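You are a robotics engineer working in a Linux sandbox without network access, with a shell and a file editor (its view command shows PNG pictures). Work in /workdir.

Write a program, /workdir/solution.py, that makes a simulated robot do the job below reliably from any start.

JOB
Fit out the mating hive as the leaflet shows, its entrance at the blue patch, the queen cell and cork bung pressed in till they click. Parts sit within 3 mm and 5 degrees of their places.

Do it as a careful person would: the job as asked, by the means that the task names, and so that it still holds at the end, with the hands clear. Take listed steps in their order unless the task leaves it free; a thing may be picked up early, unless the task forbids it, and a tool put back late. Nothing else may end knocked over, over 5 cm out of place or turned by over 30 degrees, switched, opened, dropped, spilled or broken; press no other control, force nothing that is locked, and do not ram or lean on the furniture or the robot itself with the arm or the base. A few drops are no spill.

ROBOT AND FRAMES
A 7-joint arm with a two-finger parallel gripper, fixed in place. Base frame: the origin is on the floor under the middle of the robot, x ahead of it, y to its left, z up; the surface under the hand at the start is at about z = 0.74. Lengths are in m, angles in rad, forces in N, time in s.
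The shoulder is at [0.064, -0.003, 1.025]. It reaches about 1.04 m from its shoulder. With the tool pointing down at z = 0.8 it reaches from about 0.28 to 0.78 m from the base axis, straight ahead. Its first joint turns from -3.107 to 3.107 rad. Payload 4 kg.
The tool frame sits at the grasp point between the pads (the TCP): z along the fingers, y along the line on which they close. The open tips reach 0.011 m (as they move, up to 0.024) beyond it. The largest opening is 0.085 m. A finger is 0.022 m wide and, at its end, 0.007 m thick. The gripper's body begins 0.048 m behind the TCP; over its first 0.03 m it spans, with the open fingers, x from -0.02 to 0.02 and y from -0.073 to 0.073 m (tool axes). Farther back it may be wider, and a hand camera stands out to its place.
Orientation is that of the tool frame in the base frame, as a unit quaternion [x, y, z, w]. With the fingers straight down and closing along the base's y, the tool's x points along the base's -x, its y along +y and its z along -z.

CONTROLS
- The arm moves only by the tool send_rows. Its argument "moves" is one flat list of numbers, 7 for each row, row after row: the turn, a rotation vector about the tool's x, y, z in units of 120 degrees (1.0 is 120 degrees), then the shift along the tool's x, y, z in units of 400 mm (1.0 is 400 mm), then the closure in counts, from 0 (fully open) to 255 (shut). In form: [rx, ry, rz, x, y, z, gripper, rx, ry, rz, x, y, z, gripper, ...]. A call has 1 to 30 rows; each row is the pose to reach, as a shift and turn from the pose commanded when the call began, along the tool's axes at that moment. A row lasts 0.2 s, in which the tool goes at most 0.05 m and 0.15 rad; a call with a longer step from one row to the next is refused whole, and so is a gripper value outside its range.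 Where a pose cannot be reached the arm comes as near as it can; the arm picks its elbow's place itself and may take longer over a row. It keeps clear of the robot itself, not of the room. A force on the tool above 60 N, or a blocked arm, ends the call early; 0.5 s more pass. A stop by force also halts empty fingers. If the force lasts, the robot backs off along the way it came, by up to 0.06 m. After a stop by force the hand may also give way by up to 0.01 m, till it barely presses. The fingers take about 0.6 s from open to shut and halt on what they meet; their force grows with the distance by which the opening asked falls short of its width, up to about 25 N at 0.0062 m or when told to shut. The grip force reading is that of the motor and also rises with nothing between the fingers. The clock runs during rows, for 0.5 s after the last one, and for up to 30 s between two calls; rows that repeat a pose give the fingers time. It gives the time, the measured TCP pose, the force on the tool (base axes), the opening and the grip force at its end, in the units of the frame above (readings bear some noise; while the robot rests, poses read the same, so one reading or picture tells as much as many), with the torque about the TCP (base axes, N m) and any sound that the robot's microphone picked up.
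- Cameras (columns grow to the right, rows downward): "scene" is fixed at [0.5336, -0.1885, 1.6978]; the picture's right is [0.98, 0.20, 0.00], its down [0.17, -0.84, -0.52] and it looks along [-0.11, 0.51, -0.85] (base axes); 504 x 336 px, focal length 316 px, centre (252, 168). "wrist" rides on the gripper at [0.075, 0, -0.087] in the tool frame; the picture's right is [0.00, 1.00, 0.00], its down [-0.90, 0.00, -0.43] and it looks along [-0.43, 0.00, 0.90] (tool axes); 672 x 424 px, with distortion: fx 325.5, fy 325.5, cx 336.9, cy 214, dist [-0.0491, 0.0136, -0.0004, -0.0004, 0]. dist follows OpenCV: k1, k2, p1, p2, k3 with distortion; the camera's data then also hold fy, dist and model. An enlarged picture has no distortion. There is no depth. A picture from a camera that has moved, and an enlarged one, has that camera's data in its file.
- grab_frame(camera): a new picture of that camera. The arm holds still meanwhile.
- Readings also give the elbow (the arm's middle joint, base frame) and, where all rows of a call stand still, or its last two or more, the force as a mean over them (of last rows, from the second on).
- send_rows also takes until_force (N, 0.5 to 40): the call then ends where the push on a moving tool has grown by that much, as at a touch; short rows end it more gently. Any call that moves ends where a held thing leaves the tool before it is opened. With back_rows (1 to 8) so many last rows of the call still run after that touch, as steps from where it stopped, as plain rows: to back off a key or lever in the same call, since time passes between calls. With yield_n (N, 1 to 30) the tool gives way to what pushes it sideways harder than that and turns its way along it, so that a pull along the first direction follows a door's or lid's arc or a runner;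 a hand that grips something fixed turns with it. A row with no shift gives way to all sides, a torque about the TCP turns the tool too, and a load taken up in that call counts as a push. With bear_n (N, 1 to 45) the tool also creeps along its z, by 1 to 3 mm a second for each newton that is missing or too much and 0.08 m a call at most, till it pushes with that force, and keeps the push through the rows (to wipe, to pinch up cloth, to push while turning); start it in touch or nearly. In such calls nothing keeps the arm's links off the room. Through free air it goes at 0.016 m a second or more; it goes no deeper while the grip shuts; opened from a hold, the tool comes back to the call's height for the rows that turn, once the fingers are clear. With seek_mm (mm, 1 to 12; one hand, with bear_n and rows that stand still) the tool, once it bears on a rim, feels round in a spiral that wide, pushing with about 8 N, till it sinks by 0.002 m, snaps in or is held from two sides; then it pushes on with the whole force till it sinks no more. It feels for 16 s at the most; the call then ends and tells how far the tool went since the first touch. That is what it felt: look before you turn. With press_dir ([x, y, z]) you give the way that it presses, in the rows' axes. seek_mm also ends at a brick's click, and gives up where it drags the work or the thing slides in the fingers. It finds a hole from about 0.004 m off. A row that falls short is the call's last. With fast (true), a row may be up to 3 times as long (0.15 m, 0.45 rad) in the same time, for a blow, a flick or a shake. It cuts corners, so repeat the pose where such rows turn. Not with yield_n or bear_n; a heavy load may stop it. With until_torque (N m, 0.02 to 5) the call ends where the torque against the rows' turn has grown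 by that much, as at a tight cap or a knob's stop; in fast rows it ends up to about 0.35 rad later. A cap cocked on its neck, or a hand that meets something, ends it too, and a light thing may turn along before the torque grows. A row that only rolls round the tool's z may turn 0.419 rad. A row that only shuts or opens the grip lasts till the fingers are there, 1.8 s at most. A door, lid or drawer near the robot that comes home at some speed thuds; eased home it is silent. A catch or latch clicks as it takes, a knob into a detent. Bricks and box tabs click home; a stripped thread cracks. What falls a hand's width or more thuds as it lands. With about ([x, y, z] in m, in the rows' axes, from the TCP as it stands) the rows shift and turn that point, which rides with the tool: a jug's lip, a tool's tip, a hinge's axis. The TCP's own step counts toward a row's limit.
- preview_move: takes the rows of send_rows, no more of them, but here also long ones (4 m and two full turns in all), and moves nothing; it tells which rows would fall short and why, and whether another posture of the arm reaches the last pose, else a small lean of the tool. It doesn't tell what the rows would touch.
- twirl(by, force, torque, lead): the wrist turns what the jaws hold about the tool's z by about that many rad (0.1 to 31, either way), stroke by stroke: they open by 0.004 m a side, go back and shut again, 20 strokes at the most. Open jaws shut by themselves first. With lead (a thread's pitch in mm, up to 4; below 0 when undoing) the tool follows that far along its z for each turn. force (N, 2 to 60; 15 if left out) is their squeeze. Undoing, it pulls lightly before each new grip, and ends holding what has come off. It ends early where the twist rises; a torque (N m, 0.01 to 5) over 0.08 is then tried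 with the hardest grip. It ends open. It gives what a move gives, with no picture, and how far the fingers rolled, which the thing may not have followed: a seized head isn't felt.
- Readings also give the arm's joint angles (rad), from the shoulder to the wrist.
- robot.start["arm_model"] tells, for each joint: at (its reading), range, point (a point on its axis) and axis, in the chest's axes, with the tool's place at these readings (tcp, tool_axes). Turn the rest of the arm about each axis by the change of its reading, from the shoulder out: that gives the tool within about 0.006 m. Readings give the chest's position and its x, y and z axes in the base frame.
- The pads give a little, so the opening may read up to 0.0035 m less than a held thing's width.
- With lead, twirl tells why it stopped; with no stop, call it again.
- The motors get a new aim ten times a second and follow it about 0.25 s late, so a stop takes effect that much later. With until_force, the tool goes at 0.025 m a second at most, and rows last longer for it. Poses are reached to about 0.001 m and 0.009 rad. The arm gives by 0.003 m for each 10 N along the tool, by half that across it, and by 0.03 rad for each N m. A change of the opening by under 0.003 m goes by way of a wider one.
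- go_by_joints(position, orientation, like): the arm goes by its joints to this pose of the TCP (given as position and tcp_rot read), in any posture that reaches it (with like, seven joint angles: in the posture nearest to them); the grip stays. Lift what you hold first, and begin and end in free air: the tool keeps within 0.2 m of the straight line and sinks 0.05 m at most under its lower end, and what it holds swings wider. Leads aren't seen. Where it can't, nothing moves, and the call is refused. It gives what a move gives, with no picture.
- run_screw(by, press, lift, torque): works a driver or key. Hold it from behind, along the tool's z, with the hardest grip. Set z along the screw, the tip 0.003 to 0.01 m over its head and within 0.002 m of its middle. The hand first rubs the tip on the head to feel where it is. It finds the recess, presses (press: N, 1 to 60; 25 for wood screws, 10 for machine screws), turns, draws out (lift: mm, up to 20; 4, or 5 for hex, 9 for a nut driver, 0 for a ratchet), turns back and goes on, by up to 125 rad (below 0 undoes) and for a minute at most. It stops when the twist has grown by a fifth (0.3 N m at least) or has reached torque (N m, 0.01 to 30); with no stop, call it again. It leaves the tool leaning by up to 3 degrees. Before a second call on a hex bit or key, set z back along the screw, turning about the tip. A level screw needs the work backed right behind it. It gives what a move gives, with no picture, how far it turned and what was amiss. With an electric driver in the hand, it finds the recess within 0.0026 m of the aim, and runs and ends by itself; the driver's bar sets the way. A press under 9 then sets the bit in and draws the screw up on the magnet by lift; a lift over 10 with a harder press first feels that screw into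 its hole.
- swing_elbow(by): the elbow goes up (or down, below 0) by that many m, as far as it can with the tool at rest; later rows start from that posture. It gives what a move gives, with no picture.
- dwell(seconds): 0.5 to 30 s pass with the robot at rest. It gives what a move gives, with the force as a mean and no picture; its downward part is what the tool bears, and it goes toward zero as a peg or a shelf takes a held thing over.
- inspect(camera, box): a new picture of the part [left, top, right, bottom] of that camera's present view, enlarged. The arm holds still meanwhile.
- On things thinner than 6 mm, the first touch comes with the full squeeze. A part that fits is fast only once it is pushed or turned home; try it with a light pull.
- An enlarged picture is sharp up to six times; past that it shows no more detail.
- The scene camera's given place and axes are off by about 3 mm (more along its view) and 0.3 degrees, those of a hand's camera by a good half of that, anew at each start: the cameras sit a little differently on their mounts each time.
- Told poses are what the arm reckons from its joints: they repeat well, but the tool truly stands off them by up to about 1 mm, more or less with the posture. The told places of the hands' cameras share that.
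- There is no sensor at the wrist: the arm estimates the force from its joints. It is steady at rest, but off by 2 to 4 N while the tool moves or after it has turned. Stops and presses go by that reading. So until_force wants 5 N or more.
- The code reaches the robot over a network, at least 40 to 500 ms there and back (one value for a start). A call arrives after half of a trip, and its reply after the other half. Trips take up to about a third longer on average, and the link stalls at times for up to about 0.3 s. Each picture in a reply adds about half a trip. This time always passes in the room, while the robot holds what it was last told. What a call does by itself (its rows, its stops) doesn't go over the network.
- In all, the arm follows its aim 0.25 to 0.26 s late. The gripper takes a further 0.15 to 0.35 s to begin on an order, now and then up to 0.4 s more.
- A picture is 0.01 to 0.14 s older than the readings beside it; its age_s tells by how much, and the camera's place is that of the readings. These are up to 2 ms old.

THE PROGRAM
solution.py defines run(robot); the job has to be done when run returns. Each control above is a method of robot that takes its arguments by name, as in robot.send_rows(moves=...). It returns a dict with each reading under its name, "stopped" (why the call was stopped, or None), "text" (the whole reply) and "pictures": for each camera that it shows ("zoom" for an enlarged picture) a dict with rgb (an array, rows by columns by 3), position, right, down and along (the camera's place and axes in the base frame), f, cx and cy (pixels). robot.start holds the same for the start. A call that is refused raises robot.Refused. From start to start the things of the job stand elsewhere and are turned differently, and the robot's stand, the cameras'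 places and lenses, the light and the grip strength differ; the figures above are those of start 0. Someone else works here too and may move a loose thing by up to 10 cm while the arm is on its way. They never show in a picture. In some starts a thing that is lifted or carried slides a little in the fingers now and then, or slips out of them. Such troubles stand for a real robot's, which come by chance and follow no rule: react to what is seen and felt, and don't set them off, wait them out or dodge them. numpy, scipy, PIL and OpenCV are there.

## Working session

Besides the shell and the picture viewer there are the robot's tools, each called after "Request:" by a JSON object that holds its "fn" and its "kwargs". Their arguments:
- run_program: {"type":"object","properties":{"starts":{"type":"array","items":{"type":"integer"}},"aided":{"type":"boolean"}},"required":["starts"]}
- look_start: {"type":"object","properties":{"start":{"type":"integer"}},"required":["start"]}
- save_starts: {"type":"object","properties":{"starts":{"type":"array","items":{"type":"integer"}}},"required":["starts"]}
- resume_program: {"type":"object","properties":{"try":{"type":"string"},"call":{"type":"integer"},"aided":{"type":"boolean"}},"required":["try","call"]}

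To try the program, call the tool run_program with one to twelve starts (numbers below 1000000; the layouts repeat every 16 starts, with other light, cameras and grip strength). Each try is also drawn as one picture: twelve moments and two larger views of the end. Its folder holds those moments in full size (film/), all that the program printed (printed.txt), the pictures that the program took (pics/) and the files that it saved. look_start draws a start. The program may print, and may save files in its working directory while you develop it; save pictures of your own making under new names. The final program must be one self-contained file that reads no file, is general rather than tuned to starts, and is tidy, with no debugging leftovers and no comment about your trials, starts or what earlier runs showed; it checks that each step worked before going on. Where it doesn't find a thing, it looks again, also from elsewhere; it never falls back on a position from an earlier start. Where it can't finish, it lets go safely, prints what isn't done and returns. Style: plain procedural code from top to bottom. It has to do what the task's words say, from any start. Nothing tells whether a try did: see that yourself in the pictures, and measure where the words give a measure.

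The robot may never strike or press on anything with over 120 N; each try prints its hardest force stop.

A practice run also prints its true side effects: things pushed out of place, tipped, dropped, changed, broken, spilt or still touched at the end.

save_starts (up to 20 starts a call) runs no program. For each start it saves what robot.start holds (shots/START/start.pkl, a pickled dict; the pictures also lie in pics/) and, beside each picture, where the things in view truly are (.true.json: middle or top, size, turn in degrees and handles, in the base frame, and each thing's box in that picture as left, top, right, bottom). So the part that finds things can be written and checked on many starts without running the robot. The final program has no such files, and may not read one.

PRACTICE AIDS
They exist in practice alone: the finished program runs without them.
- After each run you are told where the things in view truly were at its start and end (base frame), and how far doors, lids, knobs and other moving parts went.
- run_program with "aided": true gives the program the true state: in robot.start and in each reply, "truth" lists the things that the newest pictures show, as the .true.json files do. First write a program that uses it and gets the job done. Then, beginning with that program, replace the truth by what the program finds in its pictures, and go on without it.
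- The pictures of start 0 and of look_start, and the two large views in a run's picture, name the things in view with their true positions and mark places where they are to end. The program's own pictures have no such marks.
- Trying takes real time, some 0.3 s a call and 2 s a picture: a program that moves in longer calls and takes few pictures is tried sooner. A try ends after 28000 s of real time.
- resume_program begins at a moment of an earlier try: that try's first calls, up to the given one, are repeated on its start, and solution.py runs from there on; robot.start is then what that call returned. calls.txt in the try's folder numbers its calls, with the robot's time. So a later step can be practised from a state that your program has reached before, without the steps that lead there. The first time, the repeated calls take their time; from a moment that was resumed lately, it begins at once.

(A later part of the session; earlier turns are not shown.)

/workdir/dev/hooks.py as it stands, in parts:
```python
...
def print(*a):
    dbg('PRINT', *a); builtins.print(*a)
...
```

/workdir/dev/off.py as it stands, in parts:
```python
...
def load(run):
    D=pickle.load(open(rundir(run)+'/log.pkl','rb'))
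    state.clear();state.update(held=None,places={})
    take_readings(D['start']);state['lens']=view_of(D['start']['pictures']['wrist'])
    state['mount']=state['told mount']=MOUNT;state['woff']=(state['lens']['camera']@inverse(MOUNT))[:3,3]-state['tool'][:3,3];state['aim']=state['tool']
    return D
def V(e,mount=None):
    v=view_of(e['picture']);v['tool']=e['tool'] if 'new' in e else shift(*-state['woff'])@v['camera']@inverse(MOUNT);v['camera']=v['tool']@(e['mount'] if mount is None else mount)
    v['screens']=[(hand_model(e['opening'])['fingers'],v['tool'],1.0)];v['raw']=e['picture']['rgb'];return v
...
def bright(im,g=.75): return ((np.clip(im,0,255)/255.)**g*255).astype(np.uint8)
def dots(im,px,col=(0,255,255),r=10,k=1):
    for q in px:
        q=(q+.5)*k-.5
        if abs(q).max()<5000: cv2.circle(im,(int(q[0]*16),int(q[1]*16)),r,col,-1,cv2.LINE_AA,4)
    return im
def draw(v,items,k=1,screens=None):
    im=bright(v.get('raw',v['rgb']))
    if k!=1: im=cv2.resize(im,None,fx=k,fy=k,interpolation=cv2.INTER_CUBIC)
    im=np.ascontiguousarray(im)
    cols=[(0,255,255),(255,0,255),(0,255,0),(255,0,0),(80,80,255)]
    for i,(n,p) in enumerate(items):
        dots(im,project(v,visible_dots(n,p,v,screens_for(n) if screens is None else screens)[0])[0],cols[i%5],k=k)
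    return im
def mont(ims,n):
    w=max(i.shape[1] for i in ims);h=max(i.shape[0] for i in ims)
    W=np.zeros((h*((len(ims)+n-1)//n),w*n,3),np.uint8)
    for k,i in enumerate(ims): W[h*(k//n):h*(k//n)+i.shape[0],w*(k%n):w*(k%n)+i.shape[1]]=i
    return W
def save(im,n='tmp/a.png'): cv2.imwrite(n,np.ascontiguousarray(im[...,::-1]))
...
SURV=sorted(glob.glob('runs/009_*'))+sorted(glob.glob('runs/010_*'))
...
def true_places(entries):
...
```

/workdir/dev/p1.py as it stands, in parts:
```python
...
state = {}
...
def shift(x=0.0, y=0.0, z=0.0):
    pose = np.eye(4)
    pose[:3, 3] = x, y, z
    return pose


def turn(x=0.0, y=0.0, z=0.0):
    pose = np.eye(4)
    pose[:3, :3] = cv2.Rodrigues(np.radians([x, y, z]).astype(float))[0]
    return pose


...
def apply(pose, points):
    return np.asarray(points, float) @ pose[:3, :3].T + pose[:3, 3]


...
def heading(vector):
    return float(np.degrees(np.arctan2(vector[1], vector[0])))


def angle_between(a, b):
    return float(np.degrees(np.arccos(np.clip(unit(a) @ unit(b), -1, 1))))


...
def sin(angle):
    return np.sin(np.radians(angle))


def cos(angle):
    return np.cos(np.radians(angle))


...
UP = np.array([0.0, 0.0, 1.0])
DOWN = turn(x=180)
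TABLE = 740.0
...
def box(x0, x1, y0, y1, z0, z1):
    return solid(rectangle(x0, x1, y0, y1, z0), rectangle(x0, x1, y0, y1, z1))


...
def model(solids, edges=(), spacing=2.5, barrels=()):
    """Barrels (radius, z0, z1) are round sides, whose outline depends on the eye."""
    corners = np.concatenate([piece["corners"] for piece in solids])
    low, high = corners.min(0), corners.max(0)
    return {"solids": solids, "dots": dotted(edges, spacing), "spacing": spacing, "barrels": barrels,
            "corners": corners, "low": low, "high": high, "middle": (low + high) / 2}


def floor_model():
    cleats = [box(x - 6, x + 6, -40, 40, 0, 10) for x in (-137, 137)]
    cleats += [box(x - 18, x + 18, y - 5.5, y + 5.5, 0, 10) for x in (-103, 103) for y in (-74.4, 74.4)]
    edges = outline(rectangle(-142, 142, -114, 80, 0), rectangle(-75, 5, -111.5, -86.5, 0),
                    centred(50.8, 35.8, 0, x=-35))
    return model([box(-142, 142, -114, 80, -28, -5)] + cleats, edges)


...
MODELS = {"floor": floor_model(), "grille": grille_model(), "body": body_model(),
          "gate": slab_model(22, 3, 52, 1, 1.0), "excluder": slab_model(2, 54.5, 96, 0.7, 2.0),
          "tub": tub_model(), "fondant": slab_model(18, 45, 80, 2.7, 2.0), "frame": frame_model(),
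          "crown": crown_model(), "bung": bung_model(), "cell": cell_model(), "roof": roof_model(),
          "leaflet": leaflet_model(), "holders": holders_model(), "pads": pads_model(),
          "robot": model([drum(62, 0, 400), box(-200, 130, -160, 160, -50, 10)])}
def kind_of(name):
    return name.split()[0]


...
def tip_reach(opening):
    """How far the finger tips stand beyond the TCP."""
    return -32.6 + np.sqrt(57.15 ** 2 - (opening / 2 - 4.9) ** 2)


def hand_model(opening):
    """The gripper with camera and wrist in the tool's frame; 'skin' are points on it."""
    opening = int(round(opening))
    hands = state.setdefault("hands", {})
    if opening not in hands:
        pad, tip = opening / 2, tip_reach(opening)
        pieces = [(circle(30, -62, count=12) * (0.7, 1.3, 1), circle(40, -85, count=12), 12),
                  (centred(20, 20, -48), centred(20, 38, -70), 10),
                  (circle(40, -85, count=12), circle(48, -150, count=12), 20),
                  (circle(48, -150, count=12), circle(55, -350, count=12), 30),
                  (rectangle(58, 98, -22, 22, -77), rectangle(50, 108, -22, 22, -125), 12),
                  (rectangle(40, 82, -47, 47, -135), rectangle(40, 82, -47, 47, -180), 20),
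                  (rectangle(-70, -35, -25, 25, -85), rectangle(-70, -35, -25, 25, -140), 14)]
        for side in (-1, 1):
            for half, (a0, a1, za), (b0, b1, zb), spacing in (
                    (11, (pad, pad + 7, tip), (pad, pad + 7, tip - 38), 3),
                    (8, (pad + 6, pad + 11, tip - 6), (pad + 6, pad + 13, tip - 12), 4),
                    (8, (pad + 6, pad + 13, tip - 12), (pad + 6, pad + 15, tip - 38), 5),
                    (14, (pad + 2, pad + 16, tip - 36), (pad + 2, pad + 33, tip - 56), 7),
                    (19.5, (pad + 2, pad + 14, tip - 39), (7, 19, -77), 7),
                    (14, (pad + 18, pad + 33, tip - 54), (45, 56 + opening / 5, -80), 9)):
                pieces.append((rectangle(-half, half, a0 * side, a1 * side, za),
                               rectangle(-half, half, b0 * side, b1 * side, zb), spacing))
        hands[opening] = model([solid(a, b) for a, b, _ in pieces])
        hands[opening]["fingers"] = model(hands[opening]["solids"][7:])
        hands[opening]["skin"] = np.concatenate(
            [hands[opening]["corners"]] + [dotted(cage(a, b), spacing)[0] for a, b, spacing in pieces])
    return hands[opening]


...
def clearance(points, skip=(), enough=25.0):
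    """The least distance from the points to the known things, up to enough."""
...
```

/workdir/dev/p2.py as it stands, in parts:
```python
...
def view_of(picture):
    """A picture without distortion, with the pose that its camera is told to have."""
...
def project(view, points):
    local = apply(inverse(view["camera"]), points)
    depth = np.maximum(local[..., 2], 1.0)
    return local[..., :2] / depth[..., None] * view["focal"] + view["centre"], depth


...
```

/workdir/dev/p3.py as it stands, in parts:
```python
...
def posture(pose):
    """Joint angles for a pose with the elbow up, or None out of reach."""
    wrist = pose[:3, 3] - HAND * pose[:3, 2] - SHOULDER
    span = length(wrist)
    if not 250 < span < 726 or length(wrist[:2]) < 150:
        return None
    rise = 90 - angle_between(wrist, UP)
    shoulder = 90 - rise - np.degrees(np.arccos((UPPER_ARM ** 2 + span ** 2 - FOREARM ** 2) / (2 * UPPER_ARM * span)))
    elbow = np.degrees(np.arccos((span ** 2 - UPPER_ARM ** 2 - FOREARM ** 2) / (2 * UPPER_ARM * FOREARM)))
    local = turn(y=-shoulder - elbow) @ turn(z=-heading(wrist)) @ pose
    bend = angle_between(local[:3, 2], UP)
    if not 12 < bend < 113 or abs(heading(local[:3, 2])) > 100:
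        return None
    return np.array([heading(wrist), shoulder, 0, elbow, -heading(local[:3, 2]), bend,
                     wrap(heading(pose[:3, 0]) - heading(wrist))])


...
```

View /workdir/tmp/a.png

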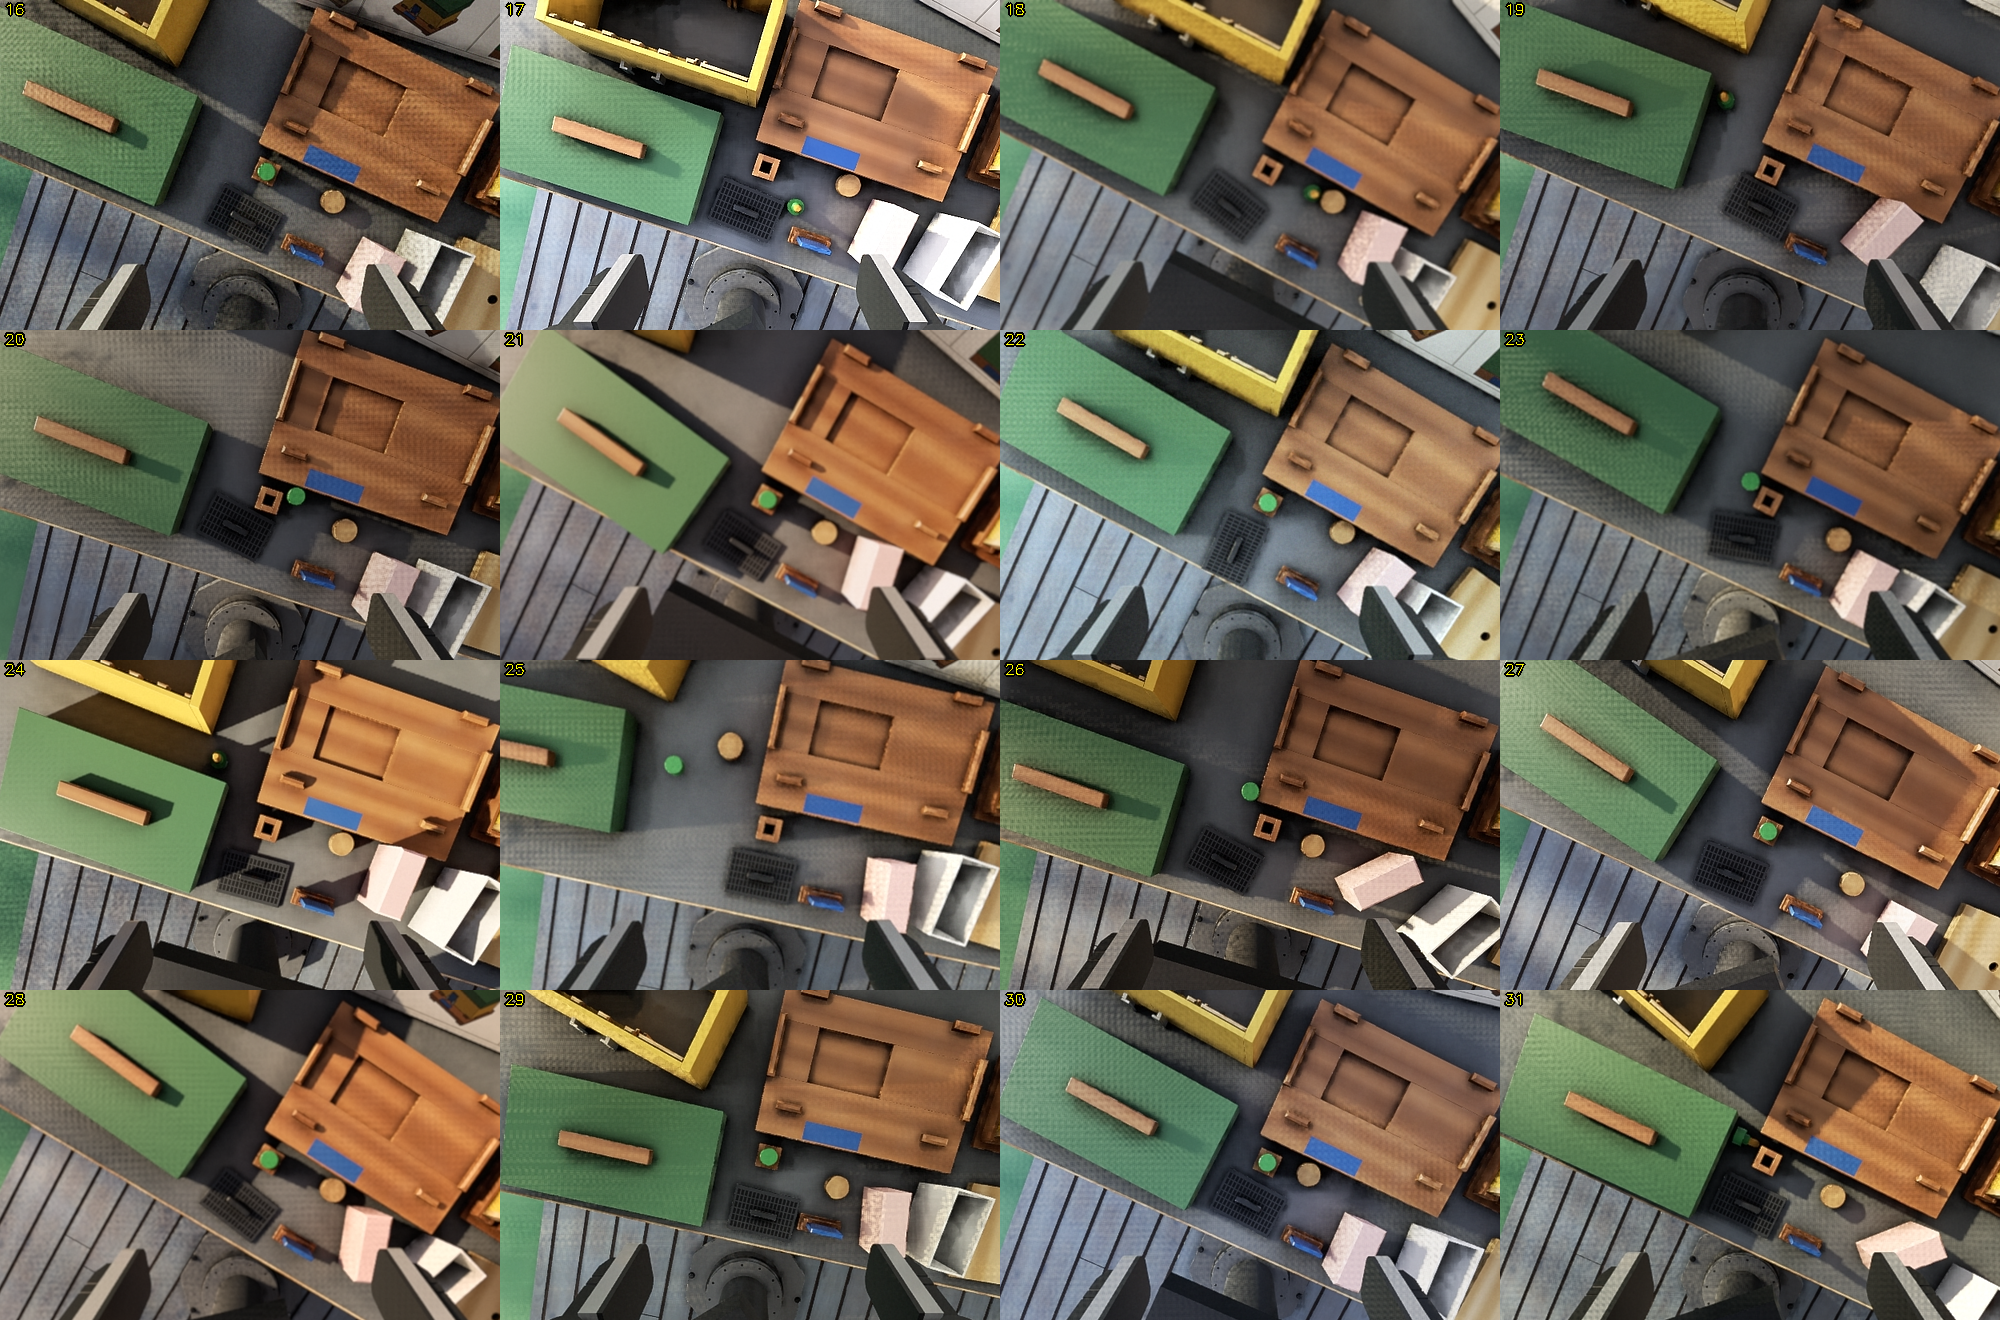

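```bash
cd /workdir && cat > dev/p5.py <<'EOF'
# ---------------------------------------------------------------- choosing a grasp

# For each part: what it sits on, its place there, and how high above that place it first meets its guides.
SEATS = {"grille": ("floor", shift(-35, 0, -18), 18), "body": ("floor", shift(), 11),
         "gate": ("body", shift(-35, -71.4, 0), 25), "excluder": ("body", shift(57.8), 97),
         "tub": ("body", shift(91.5), 100), "fondant": ("tub", shift(z=3), 97),
         **{f"frame {k + 1}": ("body", shift(33 * k - 99, 0, 18), 12) for k in range(5)},
         "crown": ("body", shift(z=94), 7), "bung": ("crown", shift(91, 0, 2), 10),
         "cell": ("crown", shift(-49.5, 0, -14), 26), "roof": ("crown", shift(z=-6), 32)}
ONE_WAY_ROUND = ("body", "crown")
ROUND = ("bung", "cell")


def pinch(x, y, tip_height, yaw, tilt, width, cost=0.0):
    """A grasp in a part's frame, with the pads' lowest corner at the given height."""
    pose = (shift(x, y, tip_height + 11 * abs(sin(tilt))) @ turn(z=yaw) @ DOWN
            @ turn(y=tilt) @ shift(z=-tip_reach(width)))
    return {"pose": pose, "width": width, "cost": cost + 0.6 * abs(tilt)}


def grasps_for(name):
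    kind, tilts = kind_of(name), (0, 8, -8, 16, -16, 24, -24, 32, -32)
    if kind == "body":
        spots = [(x, y, 0, 12, abs(x) / 5) for x in (0, -33, 30, -66, -90, 90) for y in (-62, 62)]
        spots += [(x, y, 90, 11, 12 + abs(y) / 4) for x in (-124.5, 124.5) for y in (0, -25, 25)]
        return [pinch(x, y, 70, yaw + flip, tilt, width, cost)
                for x, y, yaw, width, cost in spots for flip in (0, 180) for tilt in tilts + (40, -40)]
    if kind == "gate":
        return [pinch(0, side * (2.3 - 11 * cos(tilt)), 31, yaw, -tilt * side * sin(yaw) * -1, 44)
                for side in (-1, 1) for yaw in (-90, 90) for tilt in (17, 25)]
    if kind in ROUND:
        tip_height, width = (11.5, 34) if kind == "bung" else (27.5, 24)
        return [pinch(0, 0, tip_height, yaw, tilt, width) for yaw in range(0, 360, 15) for tilt in tilts[:7]]
    x, tip_height, yaw, width = {"grille": (0, 5.5, 0, 8), "excluder": (0, 76, 90, 4), "tub": (0, 84, 90, 50),
                                 "fondant": (0, 70, 90, 36), "frame": (0, 71.5, 90, 18),
                                 "crown": (10, 13.5, 90, 20), "roof": (0, 43.5, 0, 20)}[kind]
    return [pinch(x, 0, tip_height, yaw + flip, tilt, width) for flip in (0, 180) for tilt in tilts]


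def seat_of(name):
    base, place, _ = SEATS[name]
    return state["places"][base] @ place


def hand_room(tool, opening, name, enough=6.0):
    """How much room the hand has at a pose and on its way straight down to it."""
    skin = apply(tool, hand_model(opening)["skin"])
    return min(clearance(np.concatenate([skin, skin + 12 * UP, skin[::3] + 60 * UP]), (name,), enough),
               skin[:, 2].min() - TABLE + 1)


def strain(tool, rise):
    """How awkward a pose and the one above it are for the arm; None out of reach."""
    joints = posture(tool)
    if joints is None or posture(shift(z=rise) @ tool) is None:
        return None
    return 0.02 * abs(joints[6]) + 0.2 * max(0.0, abs(joints[6]) - 140) + 0.3 * max(0.0, 40 - joints[3])


def release_height(name, tool, width):
    """How far above its seat a part must be let go, since the fingers do not fit beside it."""
    for height in np.arange(0, 32, 0.5):
        if hand_room(shift(z=height) @ tool, width + 4, name, 1.0) > 0.6:
            return height
    return None


def plan_grasp(name, seats, grasps):
    """The best way to take a part from where it is to one of the seats, or None."""
    options, entry = [], SEATS[name][2]
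    for grasp in grasps:
        taking = strain(state["places"][name] @ grasp["pose"], 45)
        for seat in seats if taking is not None else ():
            putting = strain(seat @ grasp["pose"], entry + 30)
            if putting is not None:
                options.append((grasp["cost"] + taking + putting, len(options), grasp, seat))
    best, rooms = None, {}
    for cost, _, grasp, seat in sorted(options):
        if best and cost >= best["cost"]:
            break
        if id(grasp) not in rooms:
            tool = state["places"][name] @ grasp["pose"]
            rooms[id(grasp)] = max((min(hand_room(tool, grasp["width"] + spare, name), spare / 2), spare)
                                   for spare in (14, 9, 5))
        room, spare = rooms[id(grasp)]
        cost += 0.7 * (6 - room) ** 2
        if room < -1.5 or best and cost >= best["cost"]:
            continue
        height = release_height(name, seat @ grasp["pose"], grasp["width"])
        if height is not None and (not best or cost + 3 * height < best["cost"]):
            best = dict(grasp, cost=cost + 3 * height, opening=grasp["width"] + spare, seat=seat, room=room, height=height)
    return best


def seats_for(name):
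    """The poses in which a part sits rightly."""
    step = 360 if name in ONE_WAY_ROUND else 15 if name in ROUND else 180
    return [seat_of(name) @ turn(z=yaw) for yaw in range(0, 360, step)]


EOF
python3 - <<'EOF'
s=open('/workdir/dev/p1.py').read()
s=s.replace('''(8, (pad + 6, pad + 11, tip - 6), (pad + 6, pad + 13, tip - 12), 4),
                    (8, (pad + 6, pad + 13, tip - 12), (pad + 6, pad + 15, tip - 38), 5),''','''(7, (pad + 6, pad + 11.5, tip - 6), (pad + 6, pad + 14, tip - 11), 3),
                    (7, (pad + 6, pad + 14, tip - 11), (pad + 6, pad + 15, tip - 38), 5),''')
open('/workdir/dev/p1.py','w').write(s)
EOF
cat > tmp/plan.py <<'EOF'
exec(open('/workdir/dev/off.py').read())
C=pickle.load(open('tmp/cal2.pkl','rb'))
for run in SURV:
    D=load(run);L=D['log'];m,h=C[run]
    state['places']=dict(true_places(L),floor=h,holders=h,robot=shift(60,0,740));o=run[-2:];t=time.time()
    for n in SEATS:
        if n=='cell' and state['places'][n][2,2]<.9: continue
        g=plan_grasp(n,seats_for(n),grasps_for(n))
        if g is None: o+=' | %s NONE'%n
        else:
            tilt=angle_between(g['pose'][:3,2],-UP)
            if tilt>1 or g['room']<3 or (g['height']>0 and run==SURV[0]): o+=' | %s t%d r%.0f h%.1f j7 %d>%d'%(n,round(tilt),g['room'],g['height'],posture(state['places'][n]@g['pose'])[6],posture(g['seat']@g['pose'])[6])
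        state['places'][n]=seat_of(n)
    print(o,'%.1fs'%(time.time()-t))
EOF
python3 tmp/plan.py
```

```text
16 | grille t0 r6 h8.5 j7 58>80 | body t16 r6 h0.0 j7 50>-103 | gate t17 r6 h0.0 j7 -10>166 | tub t0 r6 h16.0 j7 11>1 | fondant t0 r6 h27.5 j7 -1>1 | frame 1 t0 r3 h5.0 j7 11>-15 | frame 2 t0 r3 h0.5 j7 14>-12 | frame 3 t0 r4 h0.5 j7 18>-9 | frame 4 t0 r3 h0.5 j7 21>-6 | frame 5 t0 r6 h0.5 j7 24>-3 | bung t8 r6 h0.0 j7 143>1 6.8s
17 | gate t17 r6 h0.0 j7 -4>172 | excluder t8 r6 h0.0 j7 33>3 | bung t8 r3 h0.0 j7 171>5 7.2s
18 | grille t8 r6 h8.5 j7 37>75 | gate NONE | bung t16 r0 h0.0 j7 -60>-9 7.0s
19 | body t16 r6 h0.0 j7 61>92 | gate t17 r-0 h0.0 j7 -10>166 | bung NONE 5.4s
20 | body t24 r6 h0.0 j7 0>12 | gate t17 r6 h0.0 j7 -4>172 | excluder t8 r6 h0.0 j7 33>3 | cell t8 r5 h0.0 j7 -61>-7 6.6s
21 | grille t8 r6 h8.5 j7 44>75 | gate NONE | cell t0 r3 h0.0 j7 19>4 6.9s
22 | body t8 r6 h0.0 j7 60>82 | gate t17 r6 h0.0 j7 -15>160 | bung t16 r6 h0.0 j7 159>50 | cell t8 r3 h0.0 j7 19>0 7.4s
23 | body t24 r6 h0.0 j7 -11>95 | gate t17 r5 h0.0 j7 -11>164 6.5s
24 | gate NONE | bung t8 r-1 h0.0 j7 -147>-2 8.6s
25 | body t16 r6 h0.0 j7 49>102 | gate t17 r6 h0.0 j7 -178>-1 | excluder t16 r6 h0.0 j7 39>9 | frame 4 t8 r4 h0.0 j7 31>2 | frame 5 t8 r6 h0.0 j7 34>6 | bung t8 r4 h0.0 j7 17>-17 6.3s
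26 | gate NONE | cell t8 r5 h0.0 j7 1>-3 7.5s
27 | gate t17 r6 h0.0 j7 -11>164 | cell t0 r3 h0.0 j7 20>2 6.7s
28 | body t16 r6 h0.0 j7 -18>87 | gate t17 r6 h0.0 j7 -17>157 | bung t8 r4 h0.0 j7 151>-3 | cell t0 r3 h0.0 j7 15>-2 8.7s
29 | gate t17 r6 h0.0 j7 -178>0 | excluder t16 r6 h0.0 j7 39>9 | frame 4 t8 r4 h0.0 j7 31>2 | frame 5 t8 r6 h0.0 j7 34>6 | cell t8 r3 h0.0 j7 -11>-2 7.9s
30 | gate NONE | bung t8 r4 h0.0 j7 152>6 8.4s
31 | gate t17 r6 h0.0 j7 -11>164 7.8s
```

```bash
cd /workdir && python3 - <<'EOF'
s=open('/workdir/dev/p1.py').read()
s=s.replace('''    return model([box(-142, 142, -114, 80, -28, -5)] + cleats, edges)''','''    board = [box(-142, 142, -114, 80, -28, -5), box(-142, -85.8, -114, 80, -9, 0), box(15.8, 142, -114, 80, -9, 0),
             box(-142, 142, -114, -35.8, -9, 0), box(-142, 142, 35.8, 80, -9, 0)]
    return model(board + cleats, edges)''')
open('/workdir/dev/p1.py','w').write(s)
s=open('/workdir/dev/p5.py').read()
s=s.replace('shift(-35, 0, -18), 18','shift(-35, 0, -5), 6').replace("-tilt * side * sin(yaw) * -1","tilt * side * sin(yaw)")
open('/workdir/dev/p5.py','w').write(s)
EOF
cat > tmp/t.py <<'EOF'
exec(open('/workdir/dev/off.py').read())
C=pickle.load(open('tmp/cal2.pkl','rb'))
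run=SURV[2]
D=load(run);L=D['log'];m,h=C[run]
print(D['start']['arm_model']['range'])
state['places']=dict(true_places(L),floor=h,holders=h,robot=shift(60,0,740),body=h)
for g in grasps_for('gate'):
    t=state['places']['gate']@g['pose']
    print(g['pose'][:3,3],g['pose'][:3,2],g['pose'][:3,0],posture(t),posture(shift(z=45)@t) is not None,hand_room(t,55,'gate'),[(posture(s@g['pose']),release_height('gate',s@g['pose'],44)) for s in seats_for('gate')])
ims=[]
for run,i in ((SURV[3],11),(SURV[3],6),(SURV[2],6),(SURV[2],7)):
    D=load(run);L=D['log'];m,h=C[run]
    state['places']=dict(true_places(L),floor=h,holders=h,robot=shift(60,0,740))
    v=V(L[i],m);im=draw(v,[(n,p) for n,p in state['places'].items() if n not in('robot','holders')],k=1.5)
    for n in('leaflet','holders','robot'): dots(im,project(v,apply(state['places'][n],MODELS[n]['corners']))[0],(255,0,0),40,1.5)
    ims.append(im)
save(mont(ims,2))
EOF
python3 tmp/t.py
```

```text
[[-3.05433, 3.05433], [-2.19911, 2.19911], [-3.05433, 3.05433], [0.03491, 2.53073], [-3.05433, 3.05433], [-2.04204, 2.04204], [-3.05433, 3.05433]]
[ 0.   14.63 55.19] [-0.   -0.29 -0.96] [ 0.   -0.96  0.29] [  8.    29.97   0.   128.98  -3.79  37.95 172.  ] True 6.0 [(array([  7.7 ,  39.57,   0.  ,  97.34,  -2.61,  59.97, 172.24]), None), (None, np.float64(0.0))]
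[ 0.   16.94 55.53] [-0.   -0.42 -0.91] [ 0.   -0.91  0.42] [  7.07  34.98   0.   121.77  -4.    48.16 172.93] True 6.0 [(array([  7.08,  45.09,   0.  ,  88.67,  -3.18,  71.1 , 172.87]), None), (None, np.float64(0.0))]
[-0.   14.63 55.19] [ 0.   -0.29 -0.96] [ 0.    0.96 -0.29] [  8.    29.97   0.   128.98  -3.79  37.95  -8.  ] True 6.0 [(array([ 7.7 , 39.57,  0.  , 97.34, -2.61, 59.97, -7.76]), None), (None, np.float64(0.0))]
[-0.   16.94 55.53] [ 0.   -0.42 -0.91] [ 0.    0.91 -0.42] [  7.07  34.98   0.   121.77  -4.    48.16  -7.07] True -2.052296295004794 [(array([ 7.08, 45.09,  0.  , 88.67, -3.18, 71.1 , -7.13]), None), (None, np.float64(0.0))]
[  0.   -14.63  55.19] [-0.    0.29 -0.96] [ 0.   -0.96 -0.29] None False -5.914718986909435 [(None, np.float64(0.0)), (array([ 7.7 , 39.57,  0.  , 97.34, -2.61, 59.97, -7.76]), None)]
[  0.   -16.94  55.53] [-0.    0.42 -0.91] [ 0.   -0.91 -0.42] None False -42.2837697501414 [(None, np.float64(0.0)), (array([ 7.08, 45.09,  0.  , 88.67, -3.18, 71.1 , -7.13]), None)]
[ -0.   -14.63  55.19] [ 0.    0.29 -0.96] [0.   0.96 0.29] None False -5.914718986909406 [(None, np.float64(0.0)), (array([  7.7 ,  39.57,   0.  ,  97.34,  -2.61,  59.97, 172.24]), None)]
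[ -0.   -16.94  55.53] [ 0.    0.42 -0.91] [0.   0.91 0.42] None False -42.283769750141275 [(None, np.float64(0.0)), (array([  7.08,  45.09,   0.  ,  88.67,  -3.18,  71.1 , 172.87]), None)]
```

View /workdir/tmp/a.png

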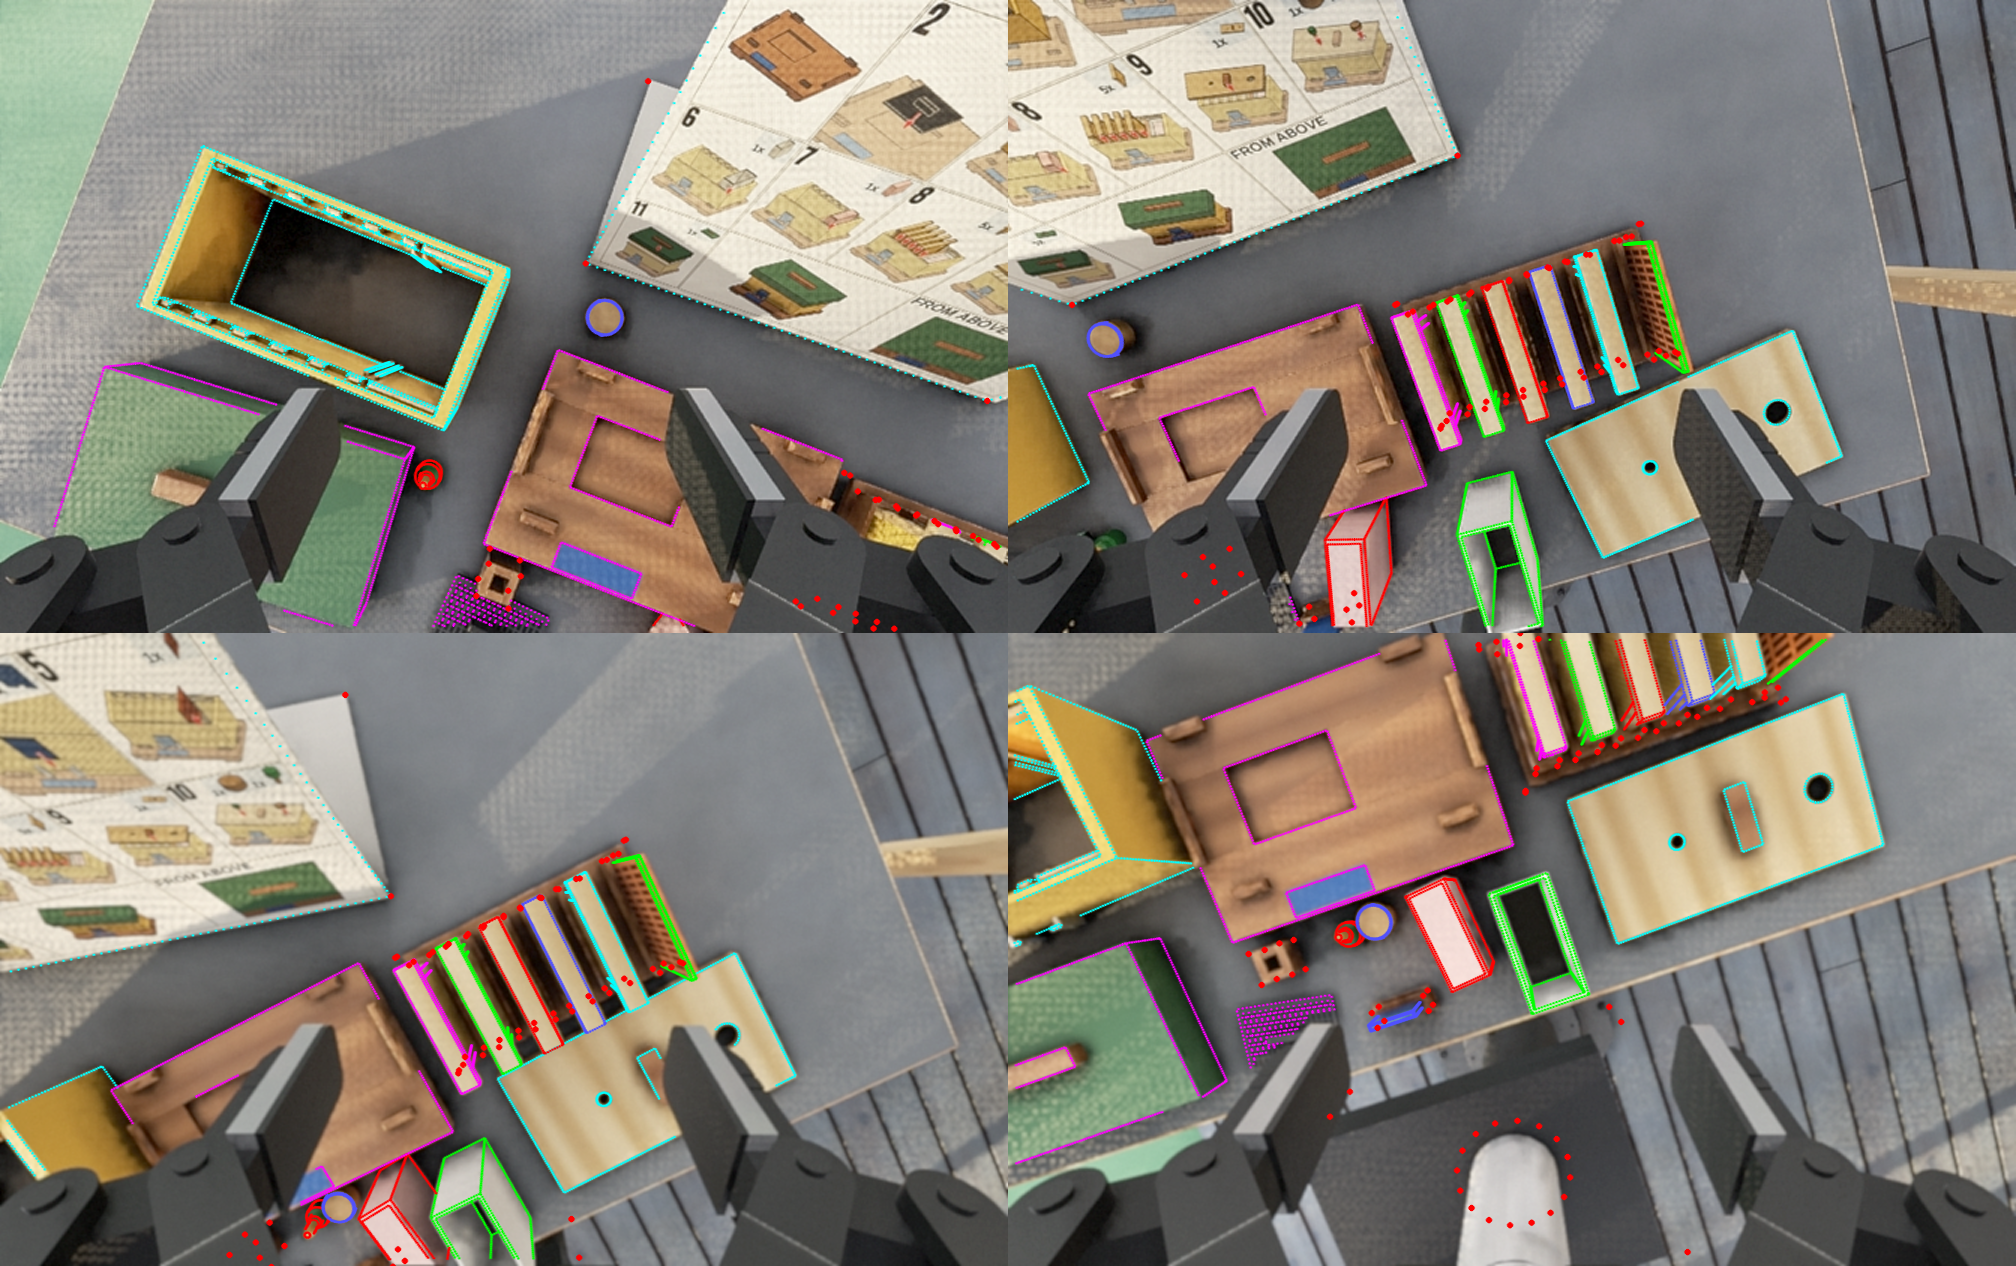

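```bash
cd /workdir && python3 - <<'EOF'
s=open('/workdir/dev/p3.py').read()
s=s.replace('''    if not 12 < bend < 113 or abs(heading(local[:3, 2])) > 100:
''','''    if bend > 113:
''')
open('/workdir/dev/p3.py','w').write(s)
EOF
cat > tmp/t.py <<'EOF'
exec(open('/workdir/dev/off.py').read())
P=[p for p in pickle.load(open('runs/006_start2/pics.pkl','rb')) if np.linalg.norm(np.array(p['position'])-p['tp'])>.2]
ims=[]
for p in P[:3]:
    v=view_of(p);T=shift(*p['tp']*1000);T[:3,:3]=p['tR'];print(p['tag'],p['rgb'].shape)
    im=cv2.resize(bright(p['rgb'],.6),None,fx=1.3,fy=1.3);ims.append(im.copy())
    dots(im,project(v,apply(T,hand_model(85)['skin']))[0],(255,0,0),k=1.3);ims.append(im)
save(mont(ims[::2]+ims[1::2],3))
EOF
python3 tmp/t.py
```

```text
sopen (336, 504, 3)
s120 (336, 504, 3)
s255 (336, 504, 3)
```

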